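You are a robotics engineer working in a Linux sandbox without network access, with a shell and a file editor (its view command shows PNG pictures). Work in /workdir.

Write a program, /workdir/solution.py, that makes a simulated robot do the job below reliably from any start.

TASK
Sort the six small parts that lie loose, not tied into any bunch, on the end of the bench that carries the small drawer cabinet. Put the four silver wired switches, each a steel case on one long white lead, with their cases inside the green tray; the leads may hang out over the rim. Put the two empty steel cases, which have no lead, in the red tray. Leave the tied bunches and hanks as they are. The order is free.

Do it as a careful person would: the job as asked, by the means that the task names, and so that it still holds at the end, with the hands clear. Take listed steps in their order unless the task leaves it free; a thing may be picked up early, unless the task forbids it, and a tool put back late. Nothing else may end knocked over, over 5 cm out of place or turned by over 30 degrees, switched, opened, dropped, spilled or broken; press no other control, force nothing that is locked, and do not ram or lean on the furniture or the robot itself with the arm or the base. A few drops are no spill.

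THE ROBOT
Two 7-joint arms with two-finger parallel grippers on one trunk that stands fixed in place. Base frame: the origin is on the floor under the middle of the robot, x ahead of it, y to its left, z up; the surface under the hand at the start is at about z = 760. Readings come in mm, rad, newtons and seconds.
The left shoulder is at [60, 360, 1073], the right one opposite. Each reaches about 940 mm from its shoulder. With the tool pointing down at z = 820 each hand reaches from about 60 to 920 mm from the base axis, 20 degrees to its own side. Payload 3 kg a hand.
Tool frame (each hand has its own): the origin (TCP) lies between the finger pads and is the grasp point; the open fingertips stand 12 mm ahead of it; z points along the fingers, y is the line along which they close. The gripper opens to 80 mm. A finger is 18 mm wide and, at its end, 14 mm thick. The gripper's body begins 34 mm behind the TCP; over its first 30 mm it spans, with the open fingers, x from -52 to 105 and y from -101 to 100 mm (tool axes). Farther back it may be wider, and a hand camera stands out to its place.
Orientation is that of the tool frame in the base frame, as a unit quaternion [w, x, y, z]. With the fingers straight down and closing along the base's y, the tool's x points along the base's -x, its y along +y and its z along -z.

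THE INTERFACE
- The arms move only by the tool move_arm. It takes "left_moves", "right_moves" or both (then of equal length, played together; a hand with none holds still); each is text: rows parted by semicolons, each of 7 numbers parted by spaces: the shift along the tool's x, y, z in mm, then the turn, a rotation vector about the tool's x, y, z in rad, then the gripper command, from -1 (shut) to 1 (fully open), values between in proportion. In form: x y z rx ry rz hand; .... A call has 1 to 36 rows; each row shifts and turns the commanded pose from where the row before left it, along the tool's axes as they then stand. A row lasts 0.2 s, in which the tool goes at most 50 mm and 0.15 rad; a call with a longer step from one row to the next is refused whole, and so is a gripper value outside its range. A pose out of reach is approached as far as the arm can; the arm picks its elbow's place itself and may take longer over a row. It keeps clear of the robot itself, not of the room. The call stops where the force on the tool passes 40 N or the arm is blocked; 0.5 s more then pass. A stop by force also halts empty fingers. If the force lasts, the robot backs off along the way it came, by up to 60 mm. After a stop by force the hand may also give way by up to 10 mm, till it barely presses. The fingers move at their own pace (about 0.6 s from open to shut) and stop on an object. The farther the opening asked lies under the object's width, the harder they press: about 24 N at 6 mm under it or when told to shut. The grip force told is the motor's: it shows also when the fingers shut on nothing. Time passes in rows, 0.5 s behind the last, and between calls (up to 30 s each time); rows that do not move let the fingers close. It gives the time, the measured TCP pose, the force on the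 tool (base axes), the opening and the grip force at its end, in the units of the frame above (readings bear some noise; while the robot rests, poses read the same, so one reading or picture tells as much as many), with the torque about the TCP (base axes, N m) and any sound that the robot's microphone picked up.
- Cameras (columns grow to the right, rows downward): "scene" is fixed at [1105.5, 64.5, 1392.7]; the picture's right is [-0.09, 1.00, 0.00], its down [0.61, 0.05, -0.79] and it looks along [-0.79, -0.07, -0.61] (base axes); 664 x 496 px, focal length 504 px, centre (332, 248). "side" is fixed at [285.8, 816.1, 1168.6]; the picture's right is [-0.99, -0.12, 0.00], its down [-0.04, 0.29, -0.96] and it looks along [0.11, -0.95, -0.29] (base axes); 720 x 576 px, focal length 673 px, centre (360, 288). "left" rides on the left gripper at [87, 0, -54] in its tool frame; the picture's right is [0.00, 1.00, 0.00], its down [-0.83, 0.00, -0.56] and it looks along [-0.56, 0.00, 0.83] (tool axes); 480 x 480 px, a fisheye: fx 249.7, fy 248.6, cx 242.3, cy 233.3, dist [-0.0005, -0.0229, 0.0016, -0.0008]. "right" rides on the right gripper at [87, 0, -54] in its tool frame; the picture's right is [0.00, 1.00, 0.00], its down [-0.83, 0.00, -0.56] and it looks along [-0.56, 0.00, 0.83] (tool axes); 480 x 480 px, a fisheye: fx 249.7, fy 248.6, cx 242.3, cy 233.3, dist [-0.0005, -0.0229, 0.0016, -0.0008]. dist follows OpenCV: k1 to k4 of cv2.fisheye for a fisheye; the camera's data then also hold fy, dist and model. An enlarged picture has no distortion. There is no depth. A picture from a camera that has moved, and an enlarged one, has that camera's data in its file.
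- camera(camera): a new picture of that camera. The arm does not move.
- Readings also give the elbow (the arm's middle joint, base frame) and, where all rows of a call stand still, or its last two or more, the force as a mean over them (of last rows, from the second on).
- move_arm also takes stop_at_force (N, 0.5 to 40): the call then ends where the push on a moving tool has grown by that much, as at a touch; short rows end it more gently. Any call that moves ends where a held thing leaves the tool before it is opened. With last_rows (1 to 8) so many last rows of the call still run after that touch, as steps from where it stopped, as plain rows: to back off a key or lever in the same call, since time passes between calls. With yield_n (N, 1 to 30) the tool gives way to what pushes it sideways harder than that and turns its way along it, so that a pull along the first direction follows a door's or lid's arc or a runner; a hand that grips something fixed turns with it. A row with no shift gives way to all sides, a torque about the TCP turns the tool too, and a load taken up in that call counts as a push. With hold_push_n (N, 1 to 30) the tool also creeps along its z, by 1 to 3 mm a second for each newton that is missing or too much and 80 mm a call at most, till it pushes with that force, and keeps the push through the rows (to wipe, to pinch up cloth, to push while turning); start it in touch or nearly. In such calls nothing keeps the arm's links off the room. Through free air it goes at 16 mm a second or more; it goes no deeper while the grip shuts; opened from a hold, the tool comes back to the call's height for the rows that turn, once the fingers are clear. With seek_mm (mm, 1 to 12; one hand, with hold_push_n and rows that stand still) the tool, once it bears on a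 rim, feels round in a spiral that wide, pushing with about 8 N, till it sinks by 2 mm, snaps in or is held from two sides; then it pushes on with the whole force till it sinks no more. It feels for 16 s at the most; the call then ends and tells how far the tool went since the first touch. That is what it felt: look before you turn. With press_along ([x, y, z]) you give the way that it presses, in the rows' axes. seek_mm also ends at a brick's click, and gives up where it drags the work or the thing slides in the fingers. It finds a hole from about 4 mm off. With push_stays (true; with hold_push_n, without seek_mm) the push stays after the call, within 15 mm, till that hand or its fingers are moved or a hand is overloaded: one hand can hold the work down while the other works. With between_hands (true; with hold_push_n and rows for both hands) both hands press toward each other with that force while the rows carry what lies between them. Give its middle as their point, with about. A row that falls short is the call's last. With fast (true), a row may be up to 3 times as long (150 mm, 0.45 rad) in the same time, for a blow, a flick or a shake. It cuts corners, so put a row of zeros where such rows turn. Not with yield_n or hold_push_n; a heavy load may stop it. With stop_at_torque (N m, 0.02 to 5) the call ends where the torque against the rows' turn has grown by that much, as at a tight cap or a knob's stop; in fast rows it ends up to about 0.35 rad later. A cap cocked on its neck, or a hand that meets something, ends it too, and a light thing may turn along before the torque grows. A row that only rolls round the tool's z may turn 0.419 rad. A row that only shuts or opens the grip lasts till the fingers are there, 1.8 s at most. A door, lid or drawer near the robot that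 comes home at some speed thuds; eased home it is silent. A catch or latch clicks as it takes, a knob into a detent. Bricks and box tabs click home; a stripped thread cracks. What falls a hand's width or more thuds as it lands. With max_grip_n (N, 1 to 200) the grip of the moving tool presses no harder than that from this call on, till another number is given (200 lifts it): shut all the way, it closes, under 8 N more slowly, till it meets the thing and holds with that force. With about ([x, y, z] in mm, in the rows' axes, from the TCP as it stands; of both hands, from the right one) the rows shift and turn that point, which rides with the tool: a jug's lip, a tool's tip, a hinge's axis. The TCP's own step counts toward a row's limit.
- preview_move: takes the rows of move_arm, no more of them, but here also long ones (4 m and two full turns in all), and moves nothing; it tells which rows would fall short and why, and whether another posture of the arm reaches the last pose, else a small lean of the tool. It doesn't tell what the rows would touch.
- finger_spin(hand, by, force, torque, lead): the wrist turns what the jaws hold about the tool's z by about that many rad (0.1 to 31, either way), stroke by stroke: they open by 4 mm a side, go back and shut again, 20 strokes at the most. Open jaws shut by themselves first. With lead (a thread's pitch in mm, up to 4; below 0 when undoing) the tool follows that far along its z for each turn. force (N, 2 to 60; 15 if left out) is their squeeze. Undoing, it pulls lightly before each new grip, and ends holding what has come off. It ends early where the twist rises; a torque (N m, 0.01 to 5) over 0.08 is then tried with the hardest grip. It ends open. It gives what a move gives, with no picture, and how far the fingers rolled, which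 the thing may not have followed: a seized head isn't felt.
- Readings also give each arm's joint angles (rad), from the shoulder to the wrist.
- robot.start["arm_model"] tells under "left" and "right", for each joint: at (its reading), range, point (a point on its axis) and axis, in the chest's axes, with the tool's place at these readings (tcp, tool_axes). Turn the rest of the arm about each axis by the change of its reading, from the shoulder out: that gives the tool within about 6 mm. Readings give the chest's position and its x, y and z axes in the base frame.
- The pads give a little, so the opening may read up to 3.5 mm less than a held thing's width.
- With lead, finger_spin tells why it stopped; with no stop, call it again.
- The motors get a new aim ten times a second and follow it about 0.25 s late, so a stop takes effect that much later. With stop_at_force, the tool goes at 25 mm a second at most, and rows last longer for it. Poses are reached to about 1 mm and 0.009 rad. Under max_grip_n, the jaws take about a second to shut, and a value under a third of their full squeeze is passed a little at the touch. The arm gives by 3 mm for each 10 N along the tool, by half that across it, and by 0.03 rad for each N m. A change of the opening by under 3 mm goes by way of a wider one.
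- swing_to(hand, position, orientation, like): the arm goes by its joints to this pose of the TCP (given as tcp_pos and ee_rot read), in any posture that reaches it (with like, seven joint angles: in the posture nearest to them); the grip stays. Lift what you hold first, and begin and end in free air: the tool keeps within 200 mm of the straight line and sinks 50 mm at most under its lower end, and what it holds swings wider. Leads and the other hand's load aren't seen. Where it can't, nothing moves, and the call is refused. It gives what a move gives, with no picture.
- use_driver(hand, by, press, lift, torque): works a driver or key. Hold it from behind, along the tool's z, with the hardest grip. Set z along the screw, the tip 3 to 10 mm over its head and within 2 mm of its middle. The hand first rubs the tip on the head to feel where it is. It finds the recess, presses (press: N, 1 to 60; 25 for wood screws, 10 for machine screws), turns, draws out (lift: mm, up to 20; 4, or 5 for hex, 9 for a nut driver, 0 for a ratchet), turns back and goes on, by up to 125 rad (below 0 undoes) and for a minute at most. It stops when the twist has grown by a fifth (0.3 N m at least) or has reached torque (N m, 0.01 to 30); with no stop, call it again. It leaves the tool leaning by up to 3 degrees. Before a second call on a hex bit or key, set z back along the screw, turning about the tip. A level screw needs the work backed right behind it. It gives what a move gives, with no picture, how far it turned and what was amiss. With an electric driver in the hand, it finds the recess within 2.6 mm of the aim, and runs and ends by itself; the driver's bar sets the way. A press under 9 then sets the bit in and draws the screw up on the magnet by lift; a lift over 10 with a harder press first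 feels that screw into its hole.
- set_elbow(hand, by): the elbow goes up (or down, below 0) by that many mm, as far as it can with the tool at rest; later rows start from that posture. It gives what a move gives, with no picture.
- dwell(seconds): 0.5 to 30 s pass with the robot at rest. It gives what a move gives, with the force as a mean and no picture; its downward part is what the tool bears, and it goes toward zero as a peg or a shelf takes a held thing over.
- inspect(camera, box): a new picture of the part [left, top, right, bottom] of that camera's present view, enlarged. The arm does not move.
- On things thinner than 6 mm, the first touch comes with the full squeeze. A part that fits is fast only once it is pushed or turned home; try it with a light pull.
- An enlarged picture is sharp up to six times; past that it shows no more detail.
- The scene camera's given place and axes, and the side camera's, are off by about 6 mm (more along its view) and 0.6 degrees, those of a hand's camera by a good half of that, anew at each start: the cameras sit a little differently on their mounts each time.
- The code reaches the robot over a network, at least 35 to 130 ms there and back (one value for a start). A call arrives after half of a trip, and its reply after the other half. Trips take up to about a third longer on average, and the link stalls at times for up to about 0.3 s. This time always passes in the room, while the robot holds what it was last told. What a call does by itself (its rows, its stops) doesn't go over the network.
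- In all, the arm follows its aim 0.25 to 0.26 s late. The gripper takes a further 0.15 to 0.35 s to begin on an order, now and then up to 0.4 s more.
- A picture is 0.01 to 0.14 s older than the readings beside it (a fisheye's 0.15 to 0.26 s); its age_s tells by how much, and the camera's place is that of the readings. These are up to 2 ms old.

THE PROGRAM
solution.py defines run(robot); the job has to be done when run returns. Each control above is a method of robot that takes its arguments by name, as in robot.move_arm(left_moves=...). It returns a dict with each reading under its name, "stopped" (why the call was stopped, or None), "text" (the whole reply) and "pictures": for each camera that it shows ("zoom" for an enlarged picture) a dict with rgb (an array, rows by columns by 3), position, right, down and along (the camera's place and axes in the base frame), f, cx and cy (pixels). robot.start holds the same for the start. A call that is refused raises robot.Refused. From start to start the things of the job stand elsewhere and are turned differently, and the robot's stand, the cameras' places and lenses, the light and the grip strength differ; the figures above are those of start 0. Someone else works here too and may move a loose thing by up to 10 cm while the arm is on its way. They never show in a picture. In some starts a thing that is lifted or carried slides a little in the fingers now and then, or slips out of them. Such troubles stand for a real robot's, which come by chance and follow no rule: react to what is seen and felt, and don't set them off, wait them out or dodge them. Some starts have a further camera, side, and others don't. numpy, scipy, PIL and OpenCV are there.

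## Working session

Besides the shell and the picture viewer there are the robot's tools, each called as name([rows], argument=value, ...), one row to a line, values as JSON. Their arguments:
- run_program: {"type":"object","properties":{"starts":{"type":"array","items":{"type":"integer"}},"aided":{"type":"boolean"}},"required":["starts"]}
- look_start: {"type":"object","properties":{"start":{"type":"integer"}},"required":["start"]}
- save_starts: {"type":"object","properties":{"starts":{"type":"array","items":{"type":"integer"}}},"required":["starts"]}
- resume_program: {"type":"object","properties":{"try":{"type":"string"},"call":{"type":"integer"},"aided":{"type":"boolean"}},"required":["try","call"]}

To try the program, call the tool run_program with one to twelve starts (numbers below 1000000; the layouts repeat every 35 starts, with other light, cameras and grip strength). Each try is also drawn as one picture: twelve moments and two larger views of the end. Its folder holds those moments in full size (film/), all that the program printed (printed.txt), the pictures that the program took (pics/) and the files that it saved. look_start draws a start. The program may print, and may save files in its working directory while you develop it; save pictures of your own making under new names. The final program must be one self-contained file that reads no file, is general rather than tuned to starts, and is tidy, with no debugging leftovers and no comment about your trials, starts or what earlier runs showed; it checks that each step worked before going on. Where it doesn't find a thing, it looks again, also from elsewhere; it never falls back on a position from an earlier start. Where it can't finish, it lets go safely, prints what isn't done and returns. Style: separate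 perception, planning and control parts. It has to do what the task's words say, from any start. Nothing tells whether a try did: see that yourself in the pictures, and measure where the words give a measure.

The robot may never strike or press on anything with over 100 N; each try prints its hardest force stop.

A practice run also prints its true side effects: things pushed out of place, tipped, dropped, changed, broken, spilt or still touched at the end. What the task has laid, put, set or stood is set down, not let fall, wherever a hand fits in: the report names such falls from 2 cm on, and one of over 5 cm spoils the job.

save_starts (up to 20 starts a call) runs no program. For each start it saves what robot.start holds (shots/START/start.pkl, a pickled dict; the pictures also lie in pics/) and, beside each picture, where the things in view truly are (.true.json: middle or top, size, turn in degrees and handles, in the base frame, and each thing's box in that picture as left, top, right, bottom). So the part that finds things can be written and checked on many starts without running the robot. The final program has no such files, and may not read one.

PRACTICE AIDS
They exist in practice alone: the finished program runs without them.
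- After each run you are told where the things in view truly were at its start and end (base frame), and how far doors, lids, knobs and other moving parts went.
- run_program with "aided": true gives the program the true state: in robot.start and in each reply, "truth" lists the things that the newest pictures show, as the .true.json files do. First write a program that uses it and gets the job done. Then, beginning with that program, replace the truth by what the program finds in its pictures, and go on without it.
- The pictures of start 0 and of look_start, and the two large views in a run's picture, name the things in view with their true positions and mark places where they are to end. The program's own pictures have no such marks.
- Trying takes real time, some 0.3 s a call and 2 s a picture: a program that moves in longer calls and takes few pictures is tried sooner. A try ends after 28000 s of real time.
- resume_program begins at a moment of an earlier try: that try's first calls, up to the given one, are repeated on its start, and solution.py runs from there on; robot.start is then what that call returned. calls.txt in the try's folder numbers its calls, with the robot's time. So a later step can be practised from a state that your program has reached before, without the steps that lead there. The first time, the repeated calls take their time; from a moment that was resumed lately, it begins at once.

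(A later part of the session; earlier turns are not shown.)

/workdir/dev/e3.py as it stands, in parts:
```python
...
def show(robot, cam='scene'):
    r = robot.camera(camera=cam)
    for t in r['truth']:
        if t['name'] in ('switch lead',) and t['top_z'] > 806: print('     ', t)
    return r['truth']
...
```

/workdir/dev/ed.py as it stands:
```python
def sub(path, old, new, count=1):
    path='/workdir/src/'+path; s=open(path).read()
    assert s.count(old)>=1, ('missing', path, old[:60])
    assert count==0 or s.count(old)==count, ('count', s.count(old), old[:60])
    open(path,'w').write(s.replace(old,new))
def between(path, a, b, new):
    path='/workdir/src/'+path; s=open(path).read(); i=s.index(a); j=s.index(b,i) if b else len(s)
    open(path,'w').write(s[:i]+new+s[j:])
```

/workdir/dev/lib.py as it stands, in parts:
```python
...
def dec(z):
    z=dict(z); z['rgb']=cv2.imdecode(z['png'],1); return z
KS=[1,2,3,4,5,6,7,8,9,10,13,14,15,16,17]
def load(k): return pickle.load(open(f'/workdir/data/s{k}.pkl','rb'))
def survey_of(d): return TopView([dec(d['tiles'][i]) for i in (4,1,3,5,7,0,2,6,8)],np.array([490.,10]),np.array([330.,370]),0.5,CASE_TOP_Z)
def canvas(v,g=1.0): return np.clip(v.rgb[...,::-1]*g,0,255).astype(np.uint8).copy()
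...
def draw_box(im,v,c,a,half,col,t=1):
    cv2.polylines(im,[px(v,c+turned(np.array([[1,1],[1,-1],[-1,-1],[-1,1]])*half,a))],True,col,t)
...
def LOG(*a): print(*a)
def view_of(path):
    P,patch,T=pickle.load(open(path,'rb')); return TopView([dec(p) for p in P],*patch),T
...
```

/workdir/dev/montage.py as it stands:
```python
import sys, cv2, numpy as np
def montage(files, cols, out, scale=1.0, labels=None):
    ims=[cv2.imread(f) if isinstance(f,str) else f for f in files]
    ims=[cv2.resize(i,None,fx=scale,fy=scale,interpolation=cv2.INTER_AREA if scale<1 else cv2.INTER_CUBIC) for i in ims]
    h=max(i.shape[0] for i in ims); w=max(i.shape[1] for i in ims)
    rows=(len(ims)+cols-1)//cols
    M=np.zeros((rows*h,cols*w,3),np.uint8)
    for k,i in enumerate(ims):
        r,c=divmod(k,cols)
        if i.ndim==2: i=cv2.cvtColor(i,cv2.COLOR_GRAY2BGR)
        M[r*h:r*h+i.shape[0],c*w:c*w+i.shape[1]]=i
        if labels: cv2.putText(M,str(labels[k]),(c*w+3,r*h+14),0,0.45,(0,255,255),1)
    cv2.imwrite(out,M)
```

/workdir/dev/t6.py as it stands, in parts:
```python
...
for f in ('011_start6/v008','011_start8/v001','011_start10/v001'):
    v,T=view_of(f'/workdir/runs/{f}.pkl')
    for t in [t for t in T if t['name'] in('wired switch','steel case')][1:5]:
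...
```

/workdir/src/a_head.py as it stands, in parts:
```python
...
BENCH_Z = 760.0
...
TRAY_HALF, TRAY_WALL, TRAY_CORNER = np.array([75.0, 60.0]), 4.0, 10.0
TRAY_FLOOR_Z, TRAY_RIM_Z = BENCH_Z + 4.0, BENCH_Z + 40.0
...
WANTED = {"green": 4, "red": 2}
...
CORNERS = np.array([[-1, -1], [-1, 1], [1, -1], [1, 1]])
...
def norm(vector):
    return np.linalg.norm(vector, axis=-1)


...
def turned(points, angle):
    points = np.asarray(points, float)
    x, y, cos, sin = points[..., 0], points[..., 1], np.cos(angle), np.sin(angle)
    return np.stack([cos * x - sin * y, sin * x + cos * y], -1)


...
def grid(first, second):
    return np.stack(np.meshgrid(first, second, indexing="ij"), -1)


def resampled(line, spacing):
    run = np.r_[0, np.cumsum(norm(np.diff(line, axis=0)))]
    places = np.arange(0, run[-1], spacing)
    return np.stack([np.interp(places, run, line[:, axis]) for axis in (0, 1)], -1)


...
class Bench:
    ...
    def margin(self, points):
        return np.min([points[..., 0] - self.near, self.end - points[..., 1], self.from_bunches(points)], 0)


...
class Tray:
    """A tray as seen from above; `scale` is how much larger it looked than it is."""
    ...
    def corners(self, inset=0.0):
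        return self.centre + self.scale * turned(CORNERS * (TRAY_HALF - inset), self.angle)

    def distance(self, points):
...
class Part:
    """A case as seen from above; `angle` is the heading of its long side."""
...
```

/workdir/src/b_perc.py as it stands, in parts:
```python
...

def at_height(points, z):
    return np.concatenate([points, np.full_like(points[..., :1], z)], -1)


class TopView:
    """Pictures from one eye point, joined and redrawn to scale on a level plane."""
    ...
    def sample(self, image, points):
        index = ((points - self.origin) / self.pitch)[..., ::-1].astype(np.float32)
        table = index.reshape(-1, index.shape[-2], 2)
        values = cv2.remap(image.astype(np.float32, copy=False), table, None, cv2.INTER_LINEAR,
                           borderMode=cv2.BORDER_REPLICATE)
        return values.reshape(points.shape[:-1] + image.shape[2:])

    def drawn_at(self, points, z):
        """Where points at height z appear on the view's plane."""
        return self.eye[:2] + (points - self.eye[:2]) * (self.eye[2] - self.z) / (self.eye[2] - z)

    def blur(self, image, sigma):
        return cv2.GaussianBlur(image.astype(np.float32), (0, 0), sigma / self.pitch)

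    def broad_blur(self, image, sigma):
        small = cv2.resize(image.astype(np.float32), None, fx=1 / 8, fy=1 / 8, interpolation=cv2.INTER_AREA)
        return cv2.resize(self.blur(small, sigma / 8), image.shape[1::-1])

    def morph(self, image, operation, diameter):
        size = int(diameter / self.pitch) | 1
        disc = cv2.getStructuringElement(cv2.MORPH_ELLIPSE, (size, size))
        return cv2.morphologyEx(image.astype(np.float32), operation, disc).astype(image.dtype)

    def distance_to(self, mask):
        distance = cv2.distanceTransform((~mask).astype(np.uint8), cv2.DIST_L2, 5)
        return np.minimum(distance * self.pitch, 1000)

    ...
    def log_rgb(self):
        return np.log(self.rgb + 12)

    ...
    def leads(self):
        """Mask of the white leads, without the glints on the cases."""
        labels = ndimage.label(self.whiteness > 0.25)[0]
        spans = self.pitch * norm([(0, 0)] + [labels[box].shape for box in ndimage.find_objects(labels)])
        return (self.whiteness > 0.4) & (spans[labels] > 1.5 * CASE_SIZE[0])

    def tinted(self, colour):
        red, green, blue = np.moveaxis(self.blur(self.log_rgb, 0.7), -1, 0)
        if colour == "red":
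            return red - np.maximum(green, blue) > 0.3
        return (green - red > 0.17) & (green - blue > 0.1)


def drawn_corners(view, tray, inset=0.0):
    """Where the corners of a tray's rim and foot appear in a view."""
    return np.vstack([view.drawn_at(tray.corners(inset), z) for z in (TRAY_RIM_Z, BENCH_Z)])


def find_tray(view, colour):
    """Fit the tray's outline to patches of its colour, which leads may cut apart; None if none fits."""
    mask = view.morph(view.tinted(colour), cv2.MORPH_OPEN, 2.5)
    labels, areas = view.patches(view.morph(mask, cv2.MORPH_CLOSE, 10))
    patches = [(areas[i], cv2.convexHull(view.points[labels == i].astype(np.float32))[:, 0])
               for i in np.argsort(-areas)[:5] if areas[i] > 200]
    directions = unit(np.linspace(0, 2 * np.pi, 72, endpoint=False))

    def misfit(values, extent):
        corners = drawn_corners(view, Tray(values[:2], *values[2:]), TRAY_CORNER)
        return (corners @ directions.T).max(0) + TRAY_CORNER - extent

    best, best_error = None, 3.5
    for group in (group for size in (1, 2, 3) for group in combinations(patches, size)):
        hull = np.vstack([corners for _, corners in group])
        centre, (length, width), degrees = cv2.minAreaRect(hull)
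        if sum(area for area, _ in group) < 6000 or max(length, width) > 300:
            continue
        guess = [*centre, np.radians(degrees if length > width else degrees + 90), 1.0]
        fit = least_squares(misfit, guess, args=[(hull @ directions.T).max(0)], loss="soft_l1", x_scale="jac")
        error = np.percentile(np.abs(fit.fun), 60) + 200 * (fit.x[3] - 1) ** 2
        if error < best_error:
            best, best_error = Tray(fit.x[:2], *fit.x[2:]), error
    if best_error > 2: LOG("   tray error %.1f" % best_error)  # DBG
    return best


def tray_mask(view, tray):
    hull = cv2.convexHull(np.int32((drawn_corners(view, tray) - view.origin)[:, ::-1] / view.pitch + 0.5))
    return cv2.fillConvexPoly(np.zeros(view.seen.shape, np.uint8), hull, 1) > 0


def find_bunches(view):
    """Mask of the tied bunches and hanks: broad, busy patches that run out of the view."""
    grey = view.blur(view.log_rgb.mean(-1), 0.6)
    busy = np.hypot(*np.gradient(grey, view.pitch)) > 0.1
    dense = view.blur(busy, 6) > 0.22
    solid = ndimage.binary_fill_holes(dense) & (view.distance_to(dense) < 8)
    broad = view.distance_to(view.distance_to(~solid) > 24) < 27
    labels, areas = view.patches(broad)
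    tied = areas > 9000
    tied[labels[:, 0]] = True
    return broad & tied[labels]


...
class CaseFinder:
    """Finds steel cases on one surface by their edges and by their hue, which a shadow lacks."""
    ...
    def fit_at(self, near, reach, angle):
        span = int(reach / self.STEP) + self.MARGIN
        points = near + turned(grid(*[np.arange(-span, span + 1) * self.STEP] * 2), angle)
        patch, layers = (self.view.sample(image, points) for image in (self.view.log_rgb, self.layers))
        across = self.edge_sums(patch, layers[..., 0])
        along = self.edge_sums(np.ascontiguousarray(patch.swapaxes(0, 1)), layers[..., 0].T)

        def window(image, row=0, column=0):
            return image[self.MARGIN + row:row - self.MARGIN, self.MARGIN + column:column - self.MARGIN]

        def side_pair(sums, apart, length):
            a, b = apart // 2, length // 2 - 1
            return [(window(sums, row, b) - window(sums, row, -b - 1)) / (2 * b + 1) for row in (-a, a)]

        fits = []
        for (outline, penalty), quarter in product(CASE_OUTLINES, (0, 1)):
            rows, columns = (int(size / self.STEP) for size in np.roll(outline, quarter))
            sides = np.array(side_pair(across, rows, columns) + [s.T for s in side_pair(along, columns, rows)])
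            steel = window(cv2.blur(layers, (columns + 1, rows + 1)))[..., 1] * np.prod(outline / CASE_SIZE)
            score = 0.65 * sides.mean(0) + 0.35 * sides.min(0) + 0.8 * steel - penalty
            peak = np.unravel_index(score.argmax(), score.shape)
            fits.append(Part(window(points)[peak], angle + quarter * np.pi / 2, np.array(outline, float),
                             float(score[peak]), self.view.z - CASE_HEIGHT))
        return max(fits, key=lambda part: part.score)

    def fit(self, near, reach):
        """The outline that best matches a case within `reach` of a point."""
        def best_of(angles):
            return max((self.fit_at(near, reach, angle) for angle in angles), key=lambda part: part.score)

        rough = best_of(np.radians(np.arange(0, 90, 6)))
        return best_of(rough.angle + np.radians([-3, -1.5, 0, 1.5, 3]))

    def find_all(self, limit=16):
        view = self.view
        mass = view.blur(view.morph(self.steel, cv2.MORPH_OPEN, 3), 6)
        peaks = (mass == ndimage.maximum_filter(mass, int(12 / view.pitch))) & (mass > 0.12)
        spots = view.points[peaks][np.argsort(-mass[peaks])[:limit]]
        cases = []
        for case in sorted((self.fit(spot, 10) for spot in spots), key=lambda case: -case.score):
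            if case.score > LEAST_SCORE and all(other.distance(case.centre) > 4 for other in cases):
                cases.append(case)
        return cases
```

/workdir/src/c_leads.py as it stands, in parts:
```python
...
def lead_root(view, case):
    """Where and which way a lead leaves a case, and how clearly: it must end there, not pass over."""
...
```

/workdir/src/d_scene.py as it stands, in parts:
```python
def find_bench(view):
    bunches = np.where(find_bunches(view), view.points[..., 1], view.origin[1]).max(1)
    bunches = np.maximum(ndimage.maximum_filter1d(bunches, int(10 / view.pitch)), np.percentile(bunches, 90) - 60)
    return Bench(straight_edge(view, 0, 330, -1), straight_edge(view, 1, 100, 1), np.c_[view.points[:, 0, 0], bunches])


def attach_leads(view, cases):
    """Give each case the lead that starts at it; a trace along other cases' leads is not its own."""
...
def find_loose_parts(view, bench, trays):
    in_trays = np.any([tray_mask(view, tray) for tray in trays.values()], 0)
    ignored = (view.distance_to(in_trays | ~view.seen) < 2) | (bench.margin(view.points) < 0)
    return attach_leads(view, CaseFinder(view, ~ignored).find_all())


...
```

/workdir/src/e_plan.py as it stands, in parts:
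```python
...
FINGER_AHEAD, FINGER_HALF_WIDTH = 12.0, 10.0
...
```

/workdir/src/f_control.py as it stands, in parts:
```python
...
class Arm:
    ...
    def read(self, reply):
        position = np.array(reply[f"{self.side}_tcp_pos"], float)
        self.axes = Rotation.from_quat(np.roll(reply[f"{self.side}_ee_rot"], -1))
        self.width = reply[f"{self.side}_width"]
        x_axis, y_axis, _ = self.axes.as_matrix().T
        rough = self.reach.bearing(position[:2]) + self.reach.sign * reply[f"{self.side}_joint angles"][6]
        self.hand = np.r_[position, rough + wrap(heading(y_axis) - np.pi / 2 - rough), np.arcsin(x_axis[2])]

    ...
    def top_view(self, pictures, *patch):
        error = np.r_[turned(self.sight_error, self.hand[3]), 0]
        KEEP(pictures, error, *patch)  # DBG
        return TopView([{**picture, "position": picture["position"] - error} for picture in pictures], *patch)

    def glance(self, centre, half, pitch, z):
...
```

View /workdir/view/a.png

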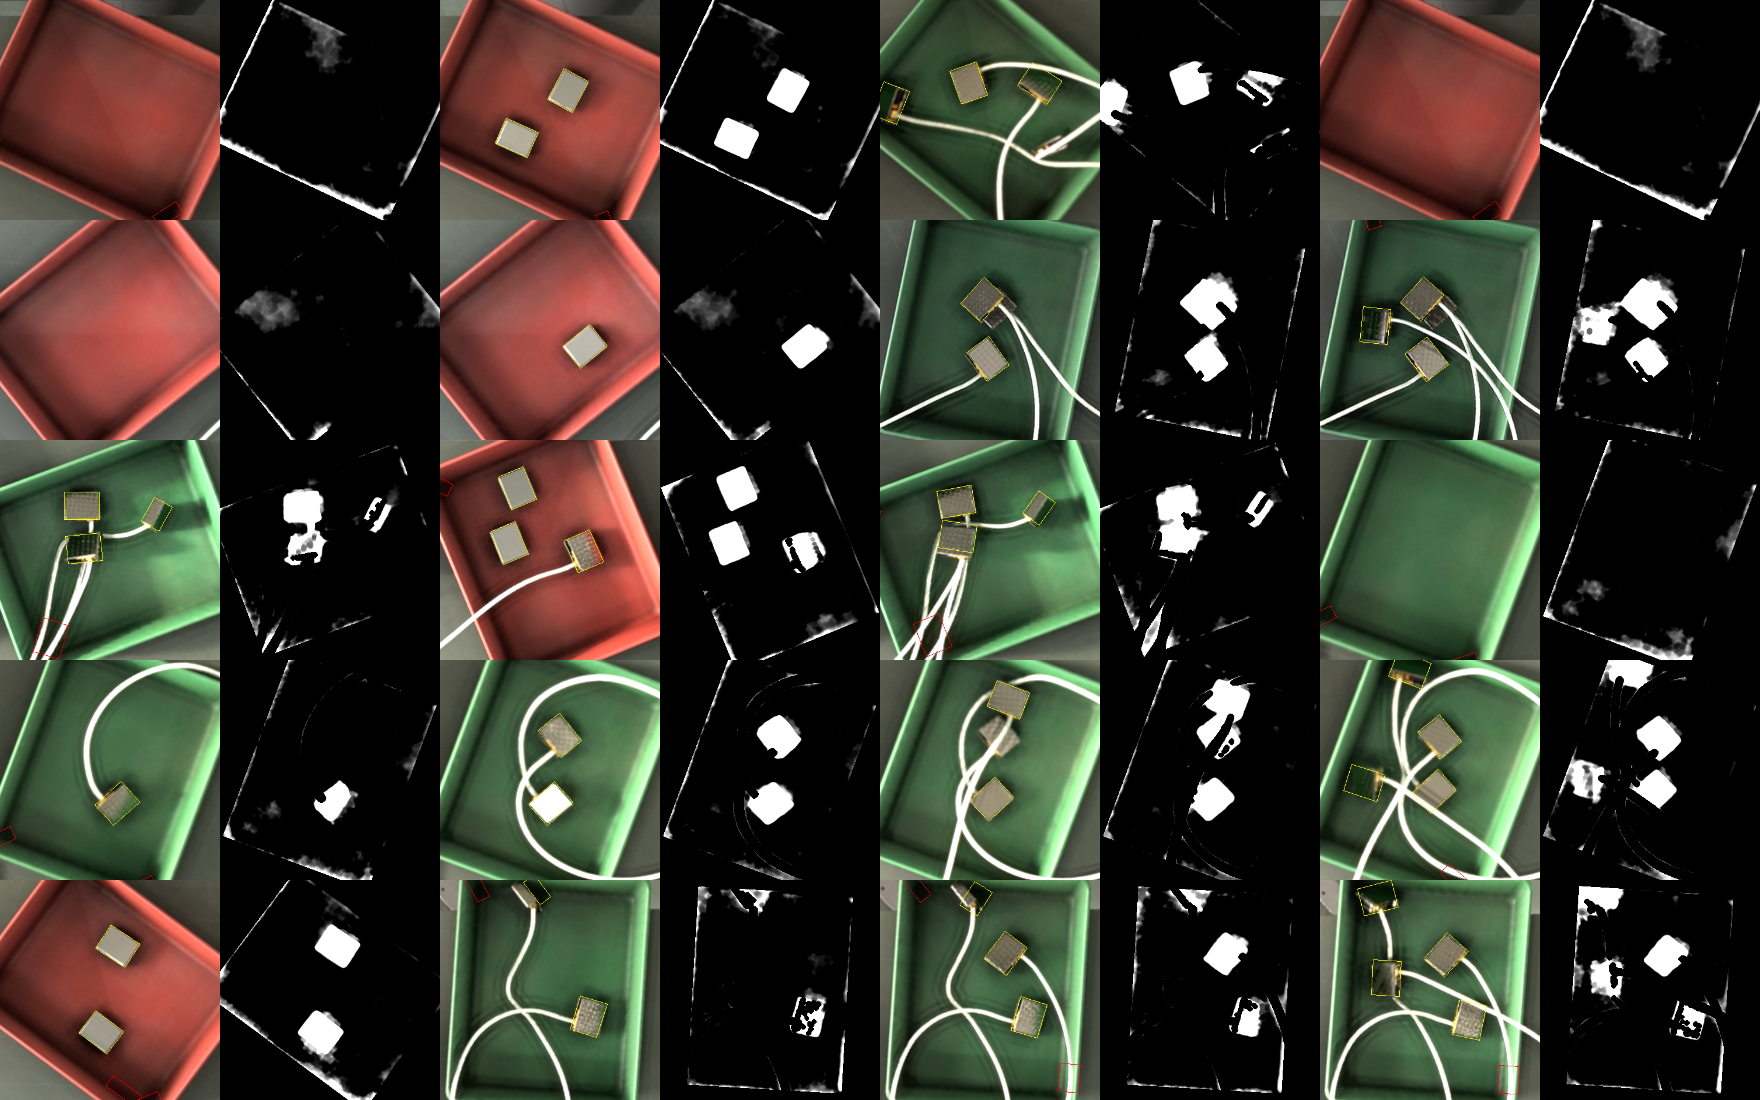

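```bash
cd /workdir; cat > /tmp/e.py <<'E'
exec(open('/workdir/dev/ed.py').read())
between('d_scene.py','def face_of','    if clarity + 0.25','''def grain_of(view, case):
    """Log ratio of the grain on a case's top to that around it. A switch is knurled, an empty case smooth."""
    grey = view.log_rgb.mean(-1)
    grain = np.abs(view.blur(grey, 0.25) - view.blur(grey, 0.8))
    distance, clear = case.distance(view.points), view.distance_to(view.leads) > 2.5
    face, around = clear & (distance < -3), clear & (distance > 4) & (distance < 12)
    if min(face.sum(), around.sum()) < 20:
        return 0.0
    return np.log((np.median(grain[face]) + 1e-4) / (np.median(grain[around]) + 1e-4))


def examine(view, guess):
    """The part that a close view shows where one was seen from afar; None if there is none."""
    trays = view.morph(view.tinted("red") | view.tinted("green"), cv2.MORPH_OPEN, 3)
    surface = ndimage.binary_fill_holes(trays | view.leads) if guess.floor > BENCH_Z else ~trays
    case = CaseFinder(view, surface & view.seen).fit(guess.centre, 12)
    grain = grain_of(view, case)
    clarity, root, direction = lead_root(view, case)
    LOG("  examine", case.centre.round(1), case.size, "score %.2f grain %.2f clarity %.2f" % (case.score, grain, clarity))  # DBG
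    if case.score < LEAST_SCORE:
        return None
''')
E
python3 /tmp/e.py
cat > dev/t12.py <<'E'
exec(open('/workdir/dev/lib.py').read())
# survey benchmark
np.set_printoptions(suppress=True,precision=2,linewidth=200)
LEAST_SCORE=0.2
ims=[];good=[];bad=[];n=0
def test(f,v,T,bench):
    global n; n+=1
    trays={c:find_tray(v,c) for c in WANTED}
    if None in trays.values(): print('notray',f); return
    bench=bench or find_bench(v)
    C=[t for t in T if t['name'] in('wired switch','steel case') and t['centre'][2]>750 and all(q.distance(np.array(t['centre'][:2]))>0 for q in trays.values())]
    left=find_loose_parts(v,bench,trays); show=[]
    for t in C:
        c=np.array(t['centre'][:2]); m=min(left,key=lambda p:norm(p.centre-c),default=None)
        if m and norm(m.centre-c)<14:
            left.remove(m); good.append(m.score)
            if m.score<.6 or m.wired!=(t['name'][0]=='w'): show.append(m); print(f,'weak/wrong',t['name'],m.wired,round(m.score,2))
        else: print(f,'MISS',t['name'],t['centre']); show.append(Part(c,0,np.array([2.,2]),0,760))
    for p in left:
        bad.append(p.score)
        if p.score>.36: show.append(p); print(f,'false',p.centre.round(),round(p.score,2))
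    for p in show:
        im=canvas(v,1.4); draw_box(im,v,p.centre,p.angle,p.size/2,(0,0,255) if p in left else (0,255,255))
        ims.append(v.sample(im,p.centre+grid(*[np.linspace(-50,50,180)]*2)).astype(np.uint8))
    return bench
if sys.argv[1]=='data':
    for k in KS:
        d=load(k); test(k,survey_of(d),d['truth'],None)
for run in sorted(glob.glob('runs/'+sys.argv[1])):
    bench=None; seen=set()
    for f in sorted(glob.glob(run+'/v*.pkl')):
        P,patch,T=pickle.load(open(f,'rb'))
        if patch[2]!=0.5: continue
        key=(tuple(np.round(np.sum([t['centre'] for t in T if t['name'] in('wired switch','steel case')],0)/10)),tuple(np.round(np.array(P[0]['position'])/30)))
        if key in seen: continue
        seen.add(key); bench=test(f[5:-4],TopView([dec(p) for p in P],*patch),T,bench)
print(n,'good',np.percentile(good,[0,2,5,10,50]),'bad',len(bad),np.sort(bad)[-12:])
if ims: montage(ims[:40],10,'view/%s.png'%sys.argv[2])
E
(time python3 dev/t12.py data b 2>&1 | tail -20) & (time python3 dev/t12.py '011*' a 2>&1 | tail -30); wait
```

```text
14 false [182.  77.] 0.68
14 false [182.  49.] 0.67
14 false [ 182. -110.] 0.64
14 false [180. 284.] 0.59
14 false [309. 132.] 0.51
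15 false [307.  58.] 0.51
15 false [ 815. -255.] 0.48
16 false [320.  -4.] 0.62
16 false [ 826. -277.] 0.57
16 false [242. -64.] 0.52
17 false [182. 278.] 0.66
17 false [182. -67.] 0.62
17 false [182.  88.] 0.6
17 false [182.  52.] 0.57
17 false [780. 286.] 0.56
17 false [182. 156.] 0.54
17 false [828. 279.] 0.53
17 false [ 180. -207.] 0.53
17 false [304. 106.] 0.53
15 good [0.79 0.81 0.84 0.9  1.08] bad 73 [0.6  0.62 0.62 0.64 0.64 0.66 0.67 0.68 0.68 0.68 0.73 0.73]
011_start7/v008 MISS wired switch [528.0, 30.0, 764.0]
011_start7/v008 MISS wired switch [417.0, -74.0, 764.0]
011_start7/v008 MISS wired switch [430.0, -12.0, 764.0]
011_start7/v008 false [ 896. -265.] 0.53
011_start7/v013 MISS steel case [544.0, -177.0, 764.0]
011_start7/v013 MISS wired switch [528.0, 30.0, 764.0]
011_start7/v013 MISS wired switch [417.0, -74.0, 764.0]
011_start7/v013 MISS wired switch [428.0, -14.0, 764.0]
011_start7/v013 false [ 910. -257.] 0.61
011_start7/v018 MISS steel case [544.0, -177.0, 764.0]
011_start7/v018 MISS wired switch [417.0, -74.0, 764.0]
011_start7/v018 MISS wired switch [428.0, -14.0, 764.0]
011_start7/v018 false [ 869. -259.] 0.54
011_start7/v018 false [ 882. -248.] 0.54
011_start7/v023 MISS wired switch [417.0, -74.0, 764.0]
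011_start7/v023 MISS wired switch [428.0, -14.0, 764.0]
011_start7/v023 false [ 901. -258.] 0.6
011_start7/v028 MISS wired switch [417.0, -74.0, 764.0]
011_start7/v028 false [ 920. -264.] 0.62
011_start7/v033 false [ 906. -255.] 0.61
011_start8/v001 false [374. 138.] 0.46
011_start8/v001 false [412. 137.] 0.37
011_start9/v001 false [337.  13.] 0.5
011_start9/v009 false [325. -10.] 0.52
011_start9/v016 false [332.  -2.] 0.5
011_start9/v021 false [323. -11.] 0.53
011_start9/v026 false [328.  -4.] 0.52
011_start9/v031 false [329.  -7.] 0.5
011_start9/v036 false [331.  -1.] 0.5
70 good [0.73 0.8  0.82 0.86 1.03] bad 298 [0.61 0.61 0.61 0.61 0.62 0.62 0.62 0.63 0.63 0.63 0.64 0.65]
real	1m26.366s
user	1m21.985s
sys	0m2.677s

real	5m7.749s
user	5m13.379s
sys	0m15.387s
```

```bash
cd /workdir; cat > dev/t13.py <<'E'
exec(open('/workdir/dev/lib.py').read())
ims=[]
for f in sys.argv[1:]:
    v,T=view_of(f'/workdir/runs/{f}.pkl') if '/' in f else (survey_of(load(int(f))),None)
    trays={c:find_tray(v,c) for c in WANTED}; bench=find_bench(v)
    keep=[]; CF=CaseFinder
    class CaseFinder(CF):
        def __init__(s,*a): CF.__init__(s,*a); keep.append(s)
    parts=find_loose_parts(v,bench,trays); CaseFinder=CF
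    im=canvas(v,1.2)
    for p in parts: draw_box(im,v,p.centre,p.angle,p.size/2,(0,255,255),3)
    cv2.drawContours(im, cv2.findContours((bench.margin(v.points) > 0).astype(np.uint8), cv2.RETR_LIST, cv2.CHAIN_APPROX_NONE)[0], -1, (255, 100, 0), 2)
    ims+=[cv2.resize(i,(470,480),interpolation=cv2.INTER_AREA) for i in (im,np.repeat(keep[0].steel[...,None]*255,3,2).astype(np.uint8))]
montage(ims,4,'view/a.png')
E
python3 dev/t13.py 011_start7/v008 011_start9/v021 17 16
```

```text
(no output)
```

View /workdir/view/a.png

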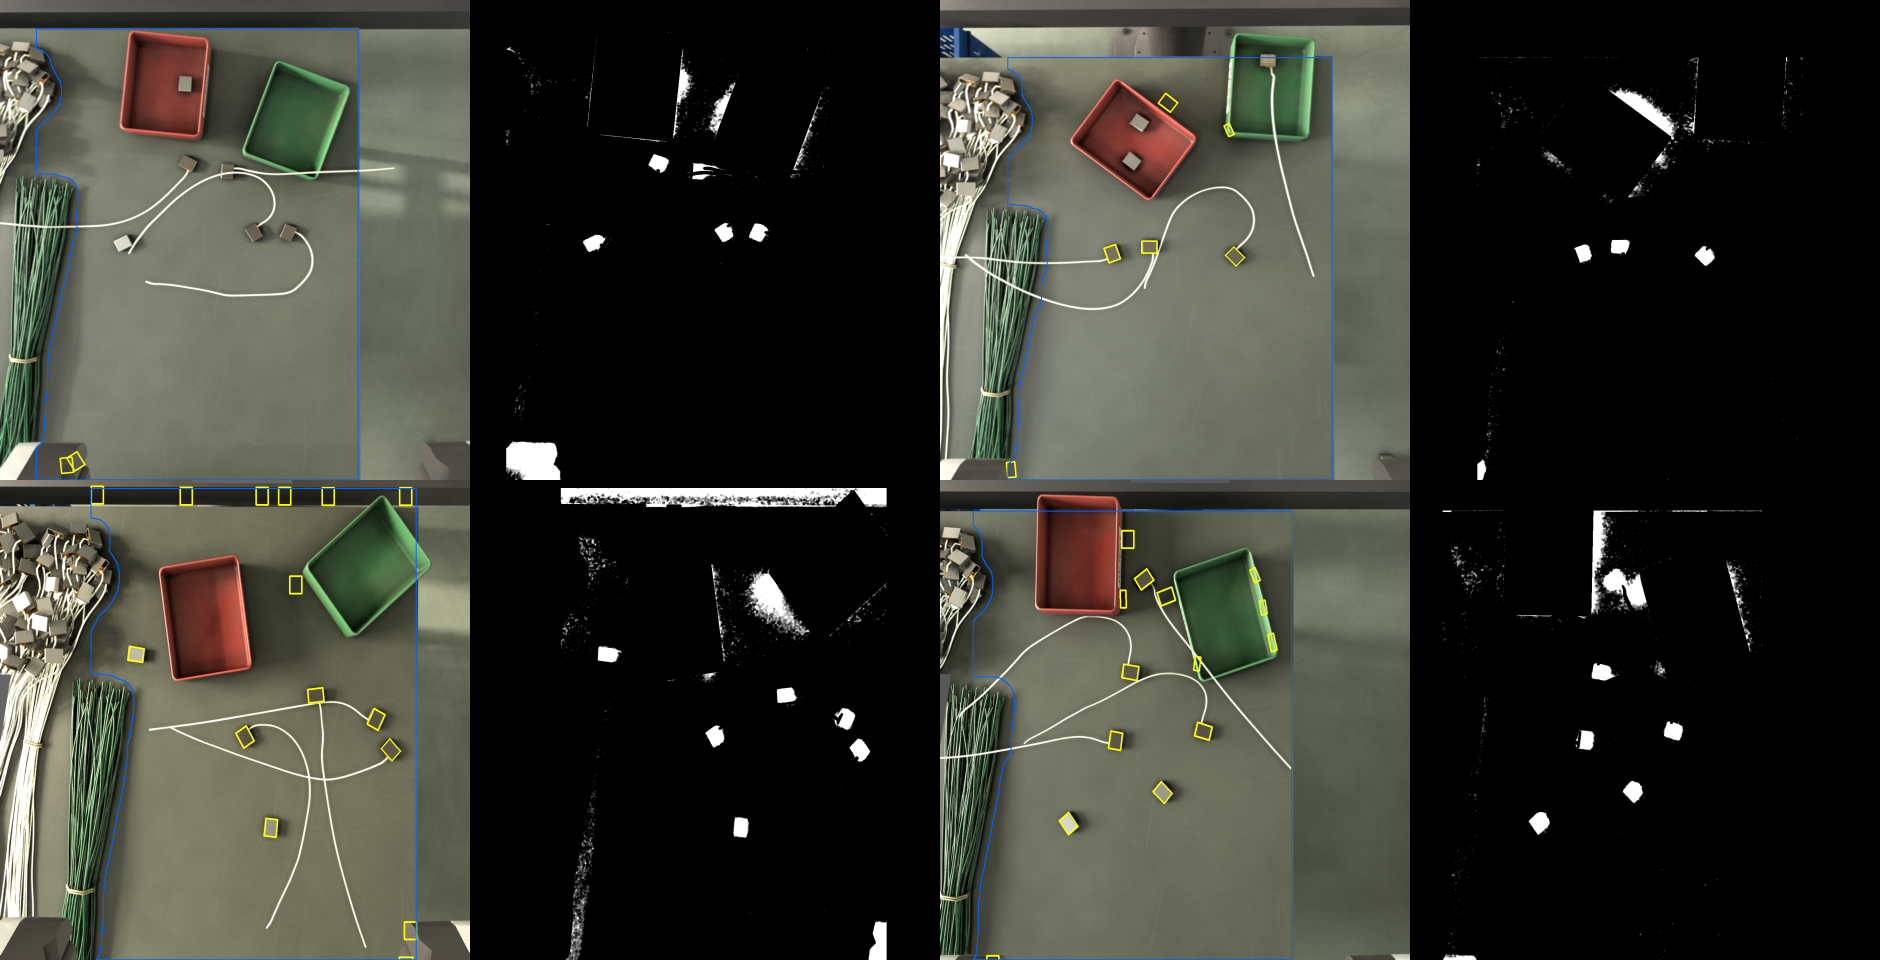

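```bash
cd /workdir; cat > /tmp/e.py <<'E'
exec(open('/workdir/dev/ed.py').read())
sub('b_perc.py','score = 0.65 * sides.mean(0) + 0.35 * sides.min(0) + 0.8 * steel - penalty','score = (0.65 * sides.mean(0) + 0.35 * sides.min(0)) * (1 + 1.4 * steel) - penalty')
sub('b_perc.py','''        mass = view.blur(view.morph(self.steel, cv2.MORPH_OPEN, 3), 6)
        peaks = (mass == ndimage.maximum_filter(mass, int(12 / view.pitch))) & (mass > 0.12)
''','''        solid = view.morph(self.steel, cv2.MORPH_OPEN, 3)
        mass = view.blur(solid, 6) - view.broad_blur(solid, 16)
        peaks = (mass == ndimage.maximum_filter(mass, int(16 / view.pitch))) & (mass > 0.06)
''')
sub('b_perc.py','limit=16','limit=30')
between('b_perc.py','    def drawn_at','    def blur','''    def drawn_at(self, points):
        """Where points in space appear on the view's plane."""
        rays = points - self.eye
        return self.eye[:2] + rays[:, :2] * (self.z - self.eye[2]) / rays[:, 2:]

    def covered_by(self, corners):
        """Mask of what a convex body with these corners covers."""
        hull = cv2.convexHull(np.int32((self.drawn_at(corners) - self.origin)[:, ::-1] / self.pitch + 0.5))
        return cv2.fillConvexPoly(np.zeros(self.seen.shape, np.uint8), hull, 1) > 0

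''')
between('b_perc.py','def drawn_corners','def find_tray','')
between('b_perc.py','def tray_mask','def find_bunches','')
sub('b_perc.py','drawn_corners(view, Tray(values[:2], *values[2:]), TRAY_CORNER)','view.drawn_at(Tray(values[:2], *values[2:]).corners(TRAY_CORNER))')
sub('b_perc.py','''def at_height(points, z):
    return np.concatenate([points, np.full_like(points[..., :1], z)], -1)


''','')
sub('a_head.py','def resampled','''def at_height(points, z):
    return np.concatenate([points, np.full_like(points[..., :1], z)], -1)


def resampled''')
sub('a_head.py','''        return self.centre + self.scale * turned(CORNERS * (TRAY_HALF - inset), self.angle)
''','''        outline = self.centre + self.scale * turned(CORNERS * (TRAY_HALF - inset), self.angle)
        return np.vstack([at_height(outline, z) for z in (TRAY_RIM_Z, BENCH_Z)])
''')
between('d_scene.py','    in_trays = np.any','def grain_of','''    hidden = np.any([~view.seen] + [view.covered_by(tray.corners()) for tray in trays.values()], 0)
    surface = (view.distance_to(hidden) > 3) & (bench.margin(view.points) > 2)
    return attach_leads(view, CaseFinder(view, surface).find_all())


''')
sub('f_control.py','''        return TopView([{**picture, "position": picture["position"] - error} for picture in pictures], *patch)
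''','''        view = TopView([{**picture, "position": picture["position"] - error} for picture in pictures], *patch)
        finger = np.array(list(product((-16, 16), (self.width / 2 - 4, 100), (-34, FINGER_AHEAD + 4))))
        for side in (-1, 1):
            view.seen &= ~view.covered_by(self.hand[:3] + self.axes.apply(finger * [1, side, 1]))
        return view
''')
E
python3 /tmp/e.py
cat > /tmp/t.py <<'E'
exec(open('/workdir/dev/lib.py').read())
for k in (14,17):
    v=survey_of(load(k)); axis=0
    slope = np.abs(np.gradient(v.blur(v.log_rgb, 0.5), v.pitch, axis=axis)).max(-1)
    slope = np.where(v.distance_to(v.leads) < 3, 0, slope / (slope + 0.02))
    print(k,find_bench(v).near,slope.mean(1)[60:100:2].round(2),v.leads.mean(1)[60:100:2].round(1))
E
python3 /tmp/t.py
```

```text
14 171.0 [0.43 0.47 0.57 0.61 0.57 0.46 0.47 0.48 0.46 0.44 0.43 0.41 0.37 0.38
 0.38 0.38 0.39 0.4  0.4  0.39] [0.  0.  0.  0.  0.  0.  0.2 0.2 0.1 0.  0.  0.  0.  0.  0.  0.  0.  0.
 0.  0. ]
17 171.0 [0.48 0.5  0.39 0.52 0.65 0.65 0.58 0.58 0.41 0.27 0.26 0.26 0.28 0.28
 0.29 0.31 0.29 0.29 0.29 0.3 ] [0.  0.  0.  0.  0.  0.3 0.1 0.  0.  0.  0.  0.  0.  0.  0.  0.  0.  0.
 0.  0. ]
```

```bash
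cd /workdir; cat > /tmp/t.py <<'E'
exec(open('/workdir/dev/lib.py').read())
def prof(view,axis):
    sigmas=np.roll([0.5,5.0],axis)/view.pitch
    smooth=cv2.GaussianBlur(view.log_rgb,(0,0),sigmas[1],sigmaY=sigmas[0])
    slope = np.abs(np.gradient(smooth, view.pitch, axis=axis)).max(-1)
    slope = np.where(view.distance_to(view.whiteness>0.6) < 4, 0, slope / (slope + 0.02))
    across = np.take(view.points[..., axis], 0, 1 - axis)
    along = np.take(view.points[..., 1 - axis], 0, axis)[::8]
    profiles = []
    for skew in np.linspace(-0.03, 0.03, 41):
        line = grid(across, along)
        line[..., 0] += skew * (along - along.mean())
        profiles.append(view.sample(slope, line[..., ::1 - 2 * axis]).mean(1))
    profile = np.max(profiles, 0)
    return across,profile-ndimage.grey_opening(profile, int(24 / view.pitch))
def test(n,v):
    s=str(n)
    for axis,start,way,c in ((0,330,-1,(200,250)),(1,100,1,(190,240,290))):
        a,p=prof(v,axis); o=(a-start)*way
        e=o[(o>0)&(p>0.17)].min(); s+=' | %d peak %.2f false %.2f'%(start+way*e,p[(o>=e)&(o<e+5)].max(),p[(o>0)&(o<e-5)].max())
    print(s)
for k in KS: test(k,survey_of(load(k)))
for f in ('0/v036','3/v035','5/v035','6/v050','7/v033','9/v036','10/v037'):
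    P,patch,T=pickle.load(open('runs/011_start%s.pkl'%f,'rb'))
    if patch[2]==.5: test(f,TopView([dec(p) for p in P],*patch))
E
python3 /tmp/t.py
```

```text
1 | 201 peak 0.52 false 0.05 | 188 peak 0.45 false 0.07
2 | 202 peak 0.43 false 0.08 | 291 peak 0.62 false 0.06
3 | 207 peak 0.43 false 0.07 | 289 peak 0.47 false 0.07
4 | 204 peak 0.47 false 0.07 | 294 peak 0.52 false 0.07
5 | 205 peak 0.46 false 0.07 | 240 peak 0.44 false 0.06
6 | 209 peak 0.45 false 0.08 | 189 peak 0.63 false 0.06
7 | 203 peak 0.53 false 0.04 | 196 peak 0.55 false 0.06
8 | 251 peak 0.42 false 0.05 | 298 peak 0.46 false 0.06
9 | 249 peak 0.27 false 0.04 | 250 peak 0.42 false 0.06
10 | 203 peak 0.53 false 0.08 | 242 peak 0.35 false 0.05
13 | 203 peak 0.53 false 0.05 | 243 peak 0.41 false 0.07
14 | 197 peak 0.32 false 0.05 | 297 peak 0.51 false 0.05
15 | 197 peak 0.41 false 0.05 | 248 peak 0.52 false 0.09
16 | 202 peak 0.41 false 0.04 | 193 peak 0.61 false 0.08
17 | 197 peak 0.41 false 0.07 | 295 peak 0.46 false 0.06
0/v036 | 207 peak 0.34 false 0.04 | 193 peak 0.49 false 0.07
3/v035 | 206 peak 0.49 false 0.07 | 291 peak 0.45 false 0.07
5/v035 | 204 peak 0.50 false 0.10 | 242 peak 0.46 false 0.08
6/v050 | 207 peak 0.42 false 0.08 | 193 peak 0.59 false 0.06
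7/v033 | 206 peak 0.54 false 0.07 | 193 peak 0.46 false 0.08
9/v036 | 250 peak 0.27 false 0.05 | 246 peak 0.42 false 0.07
```

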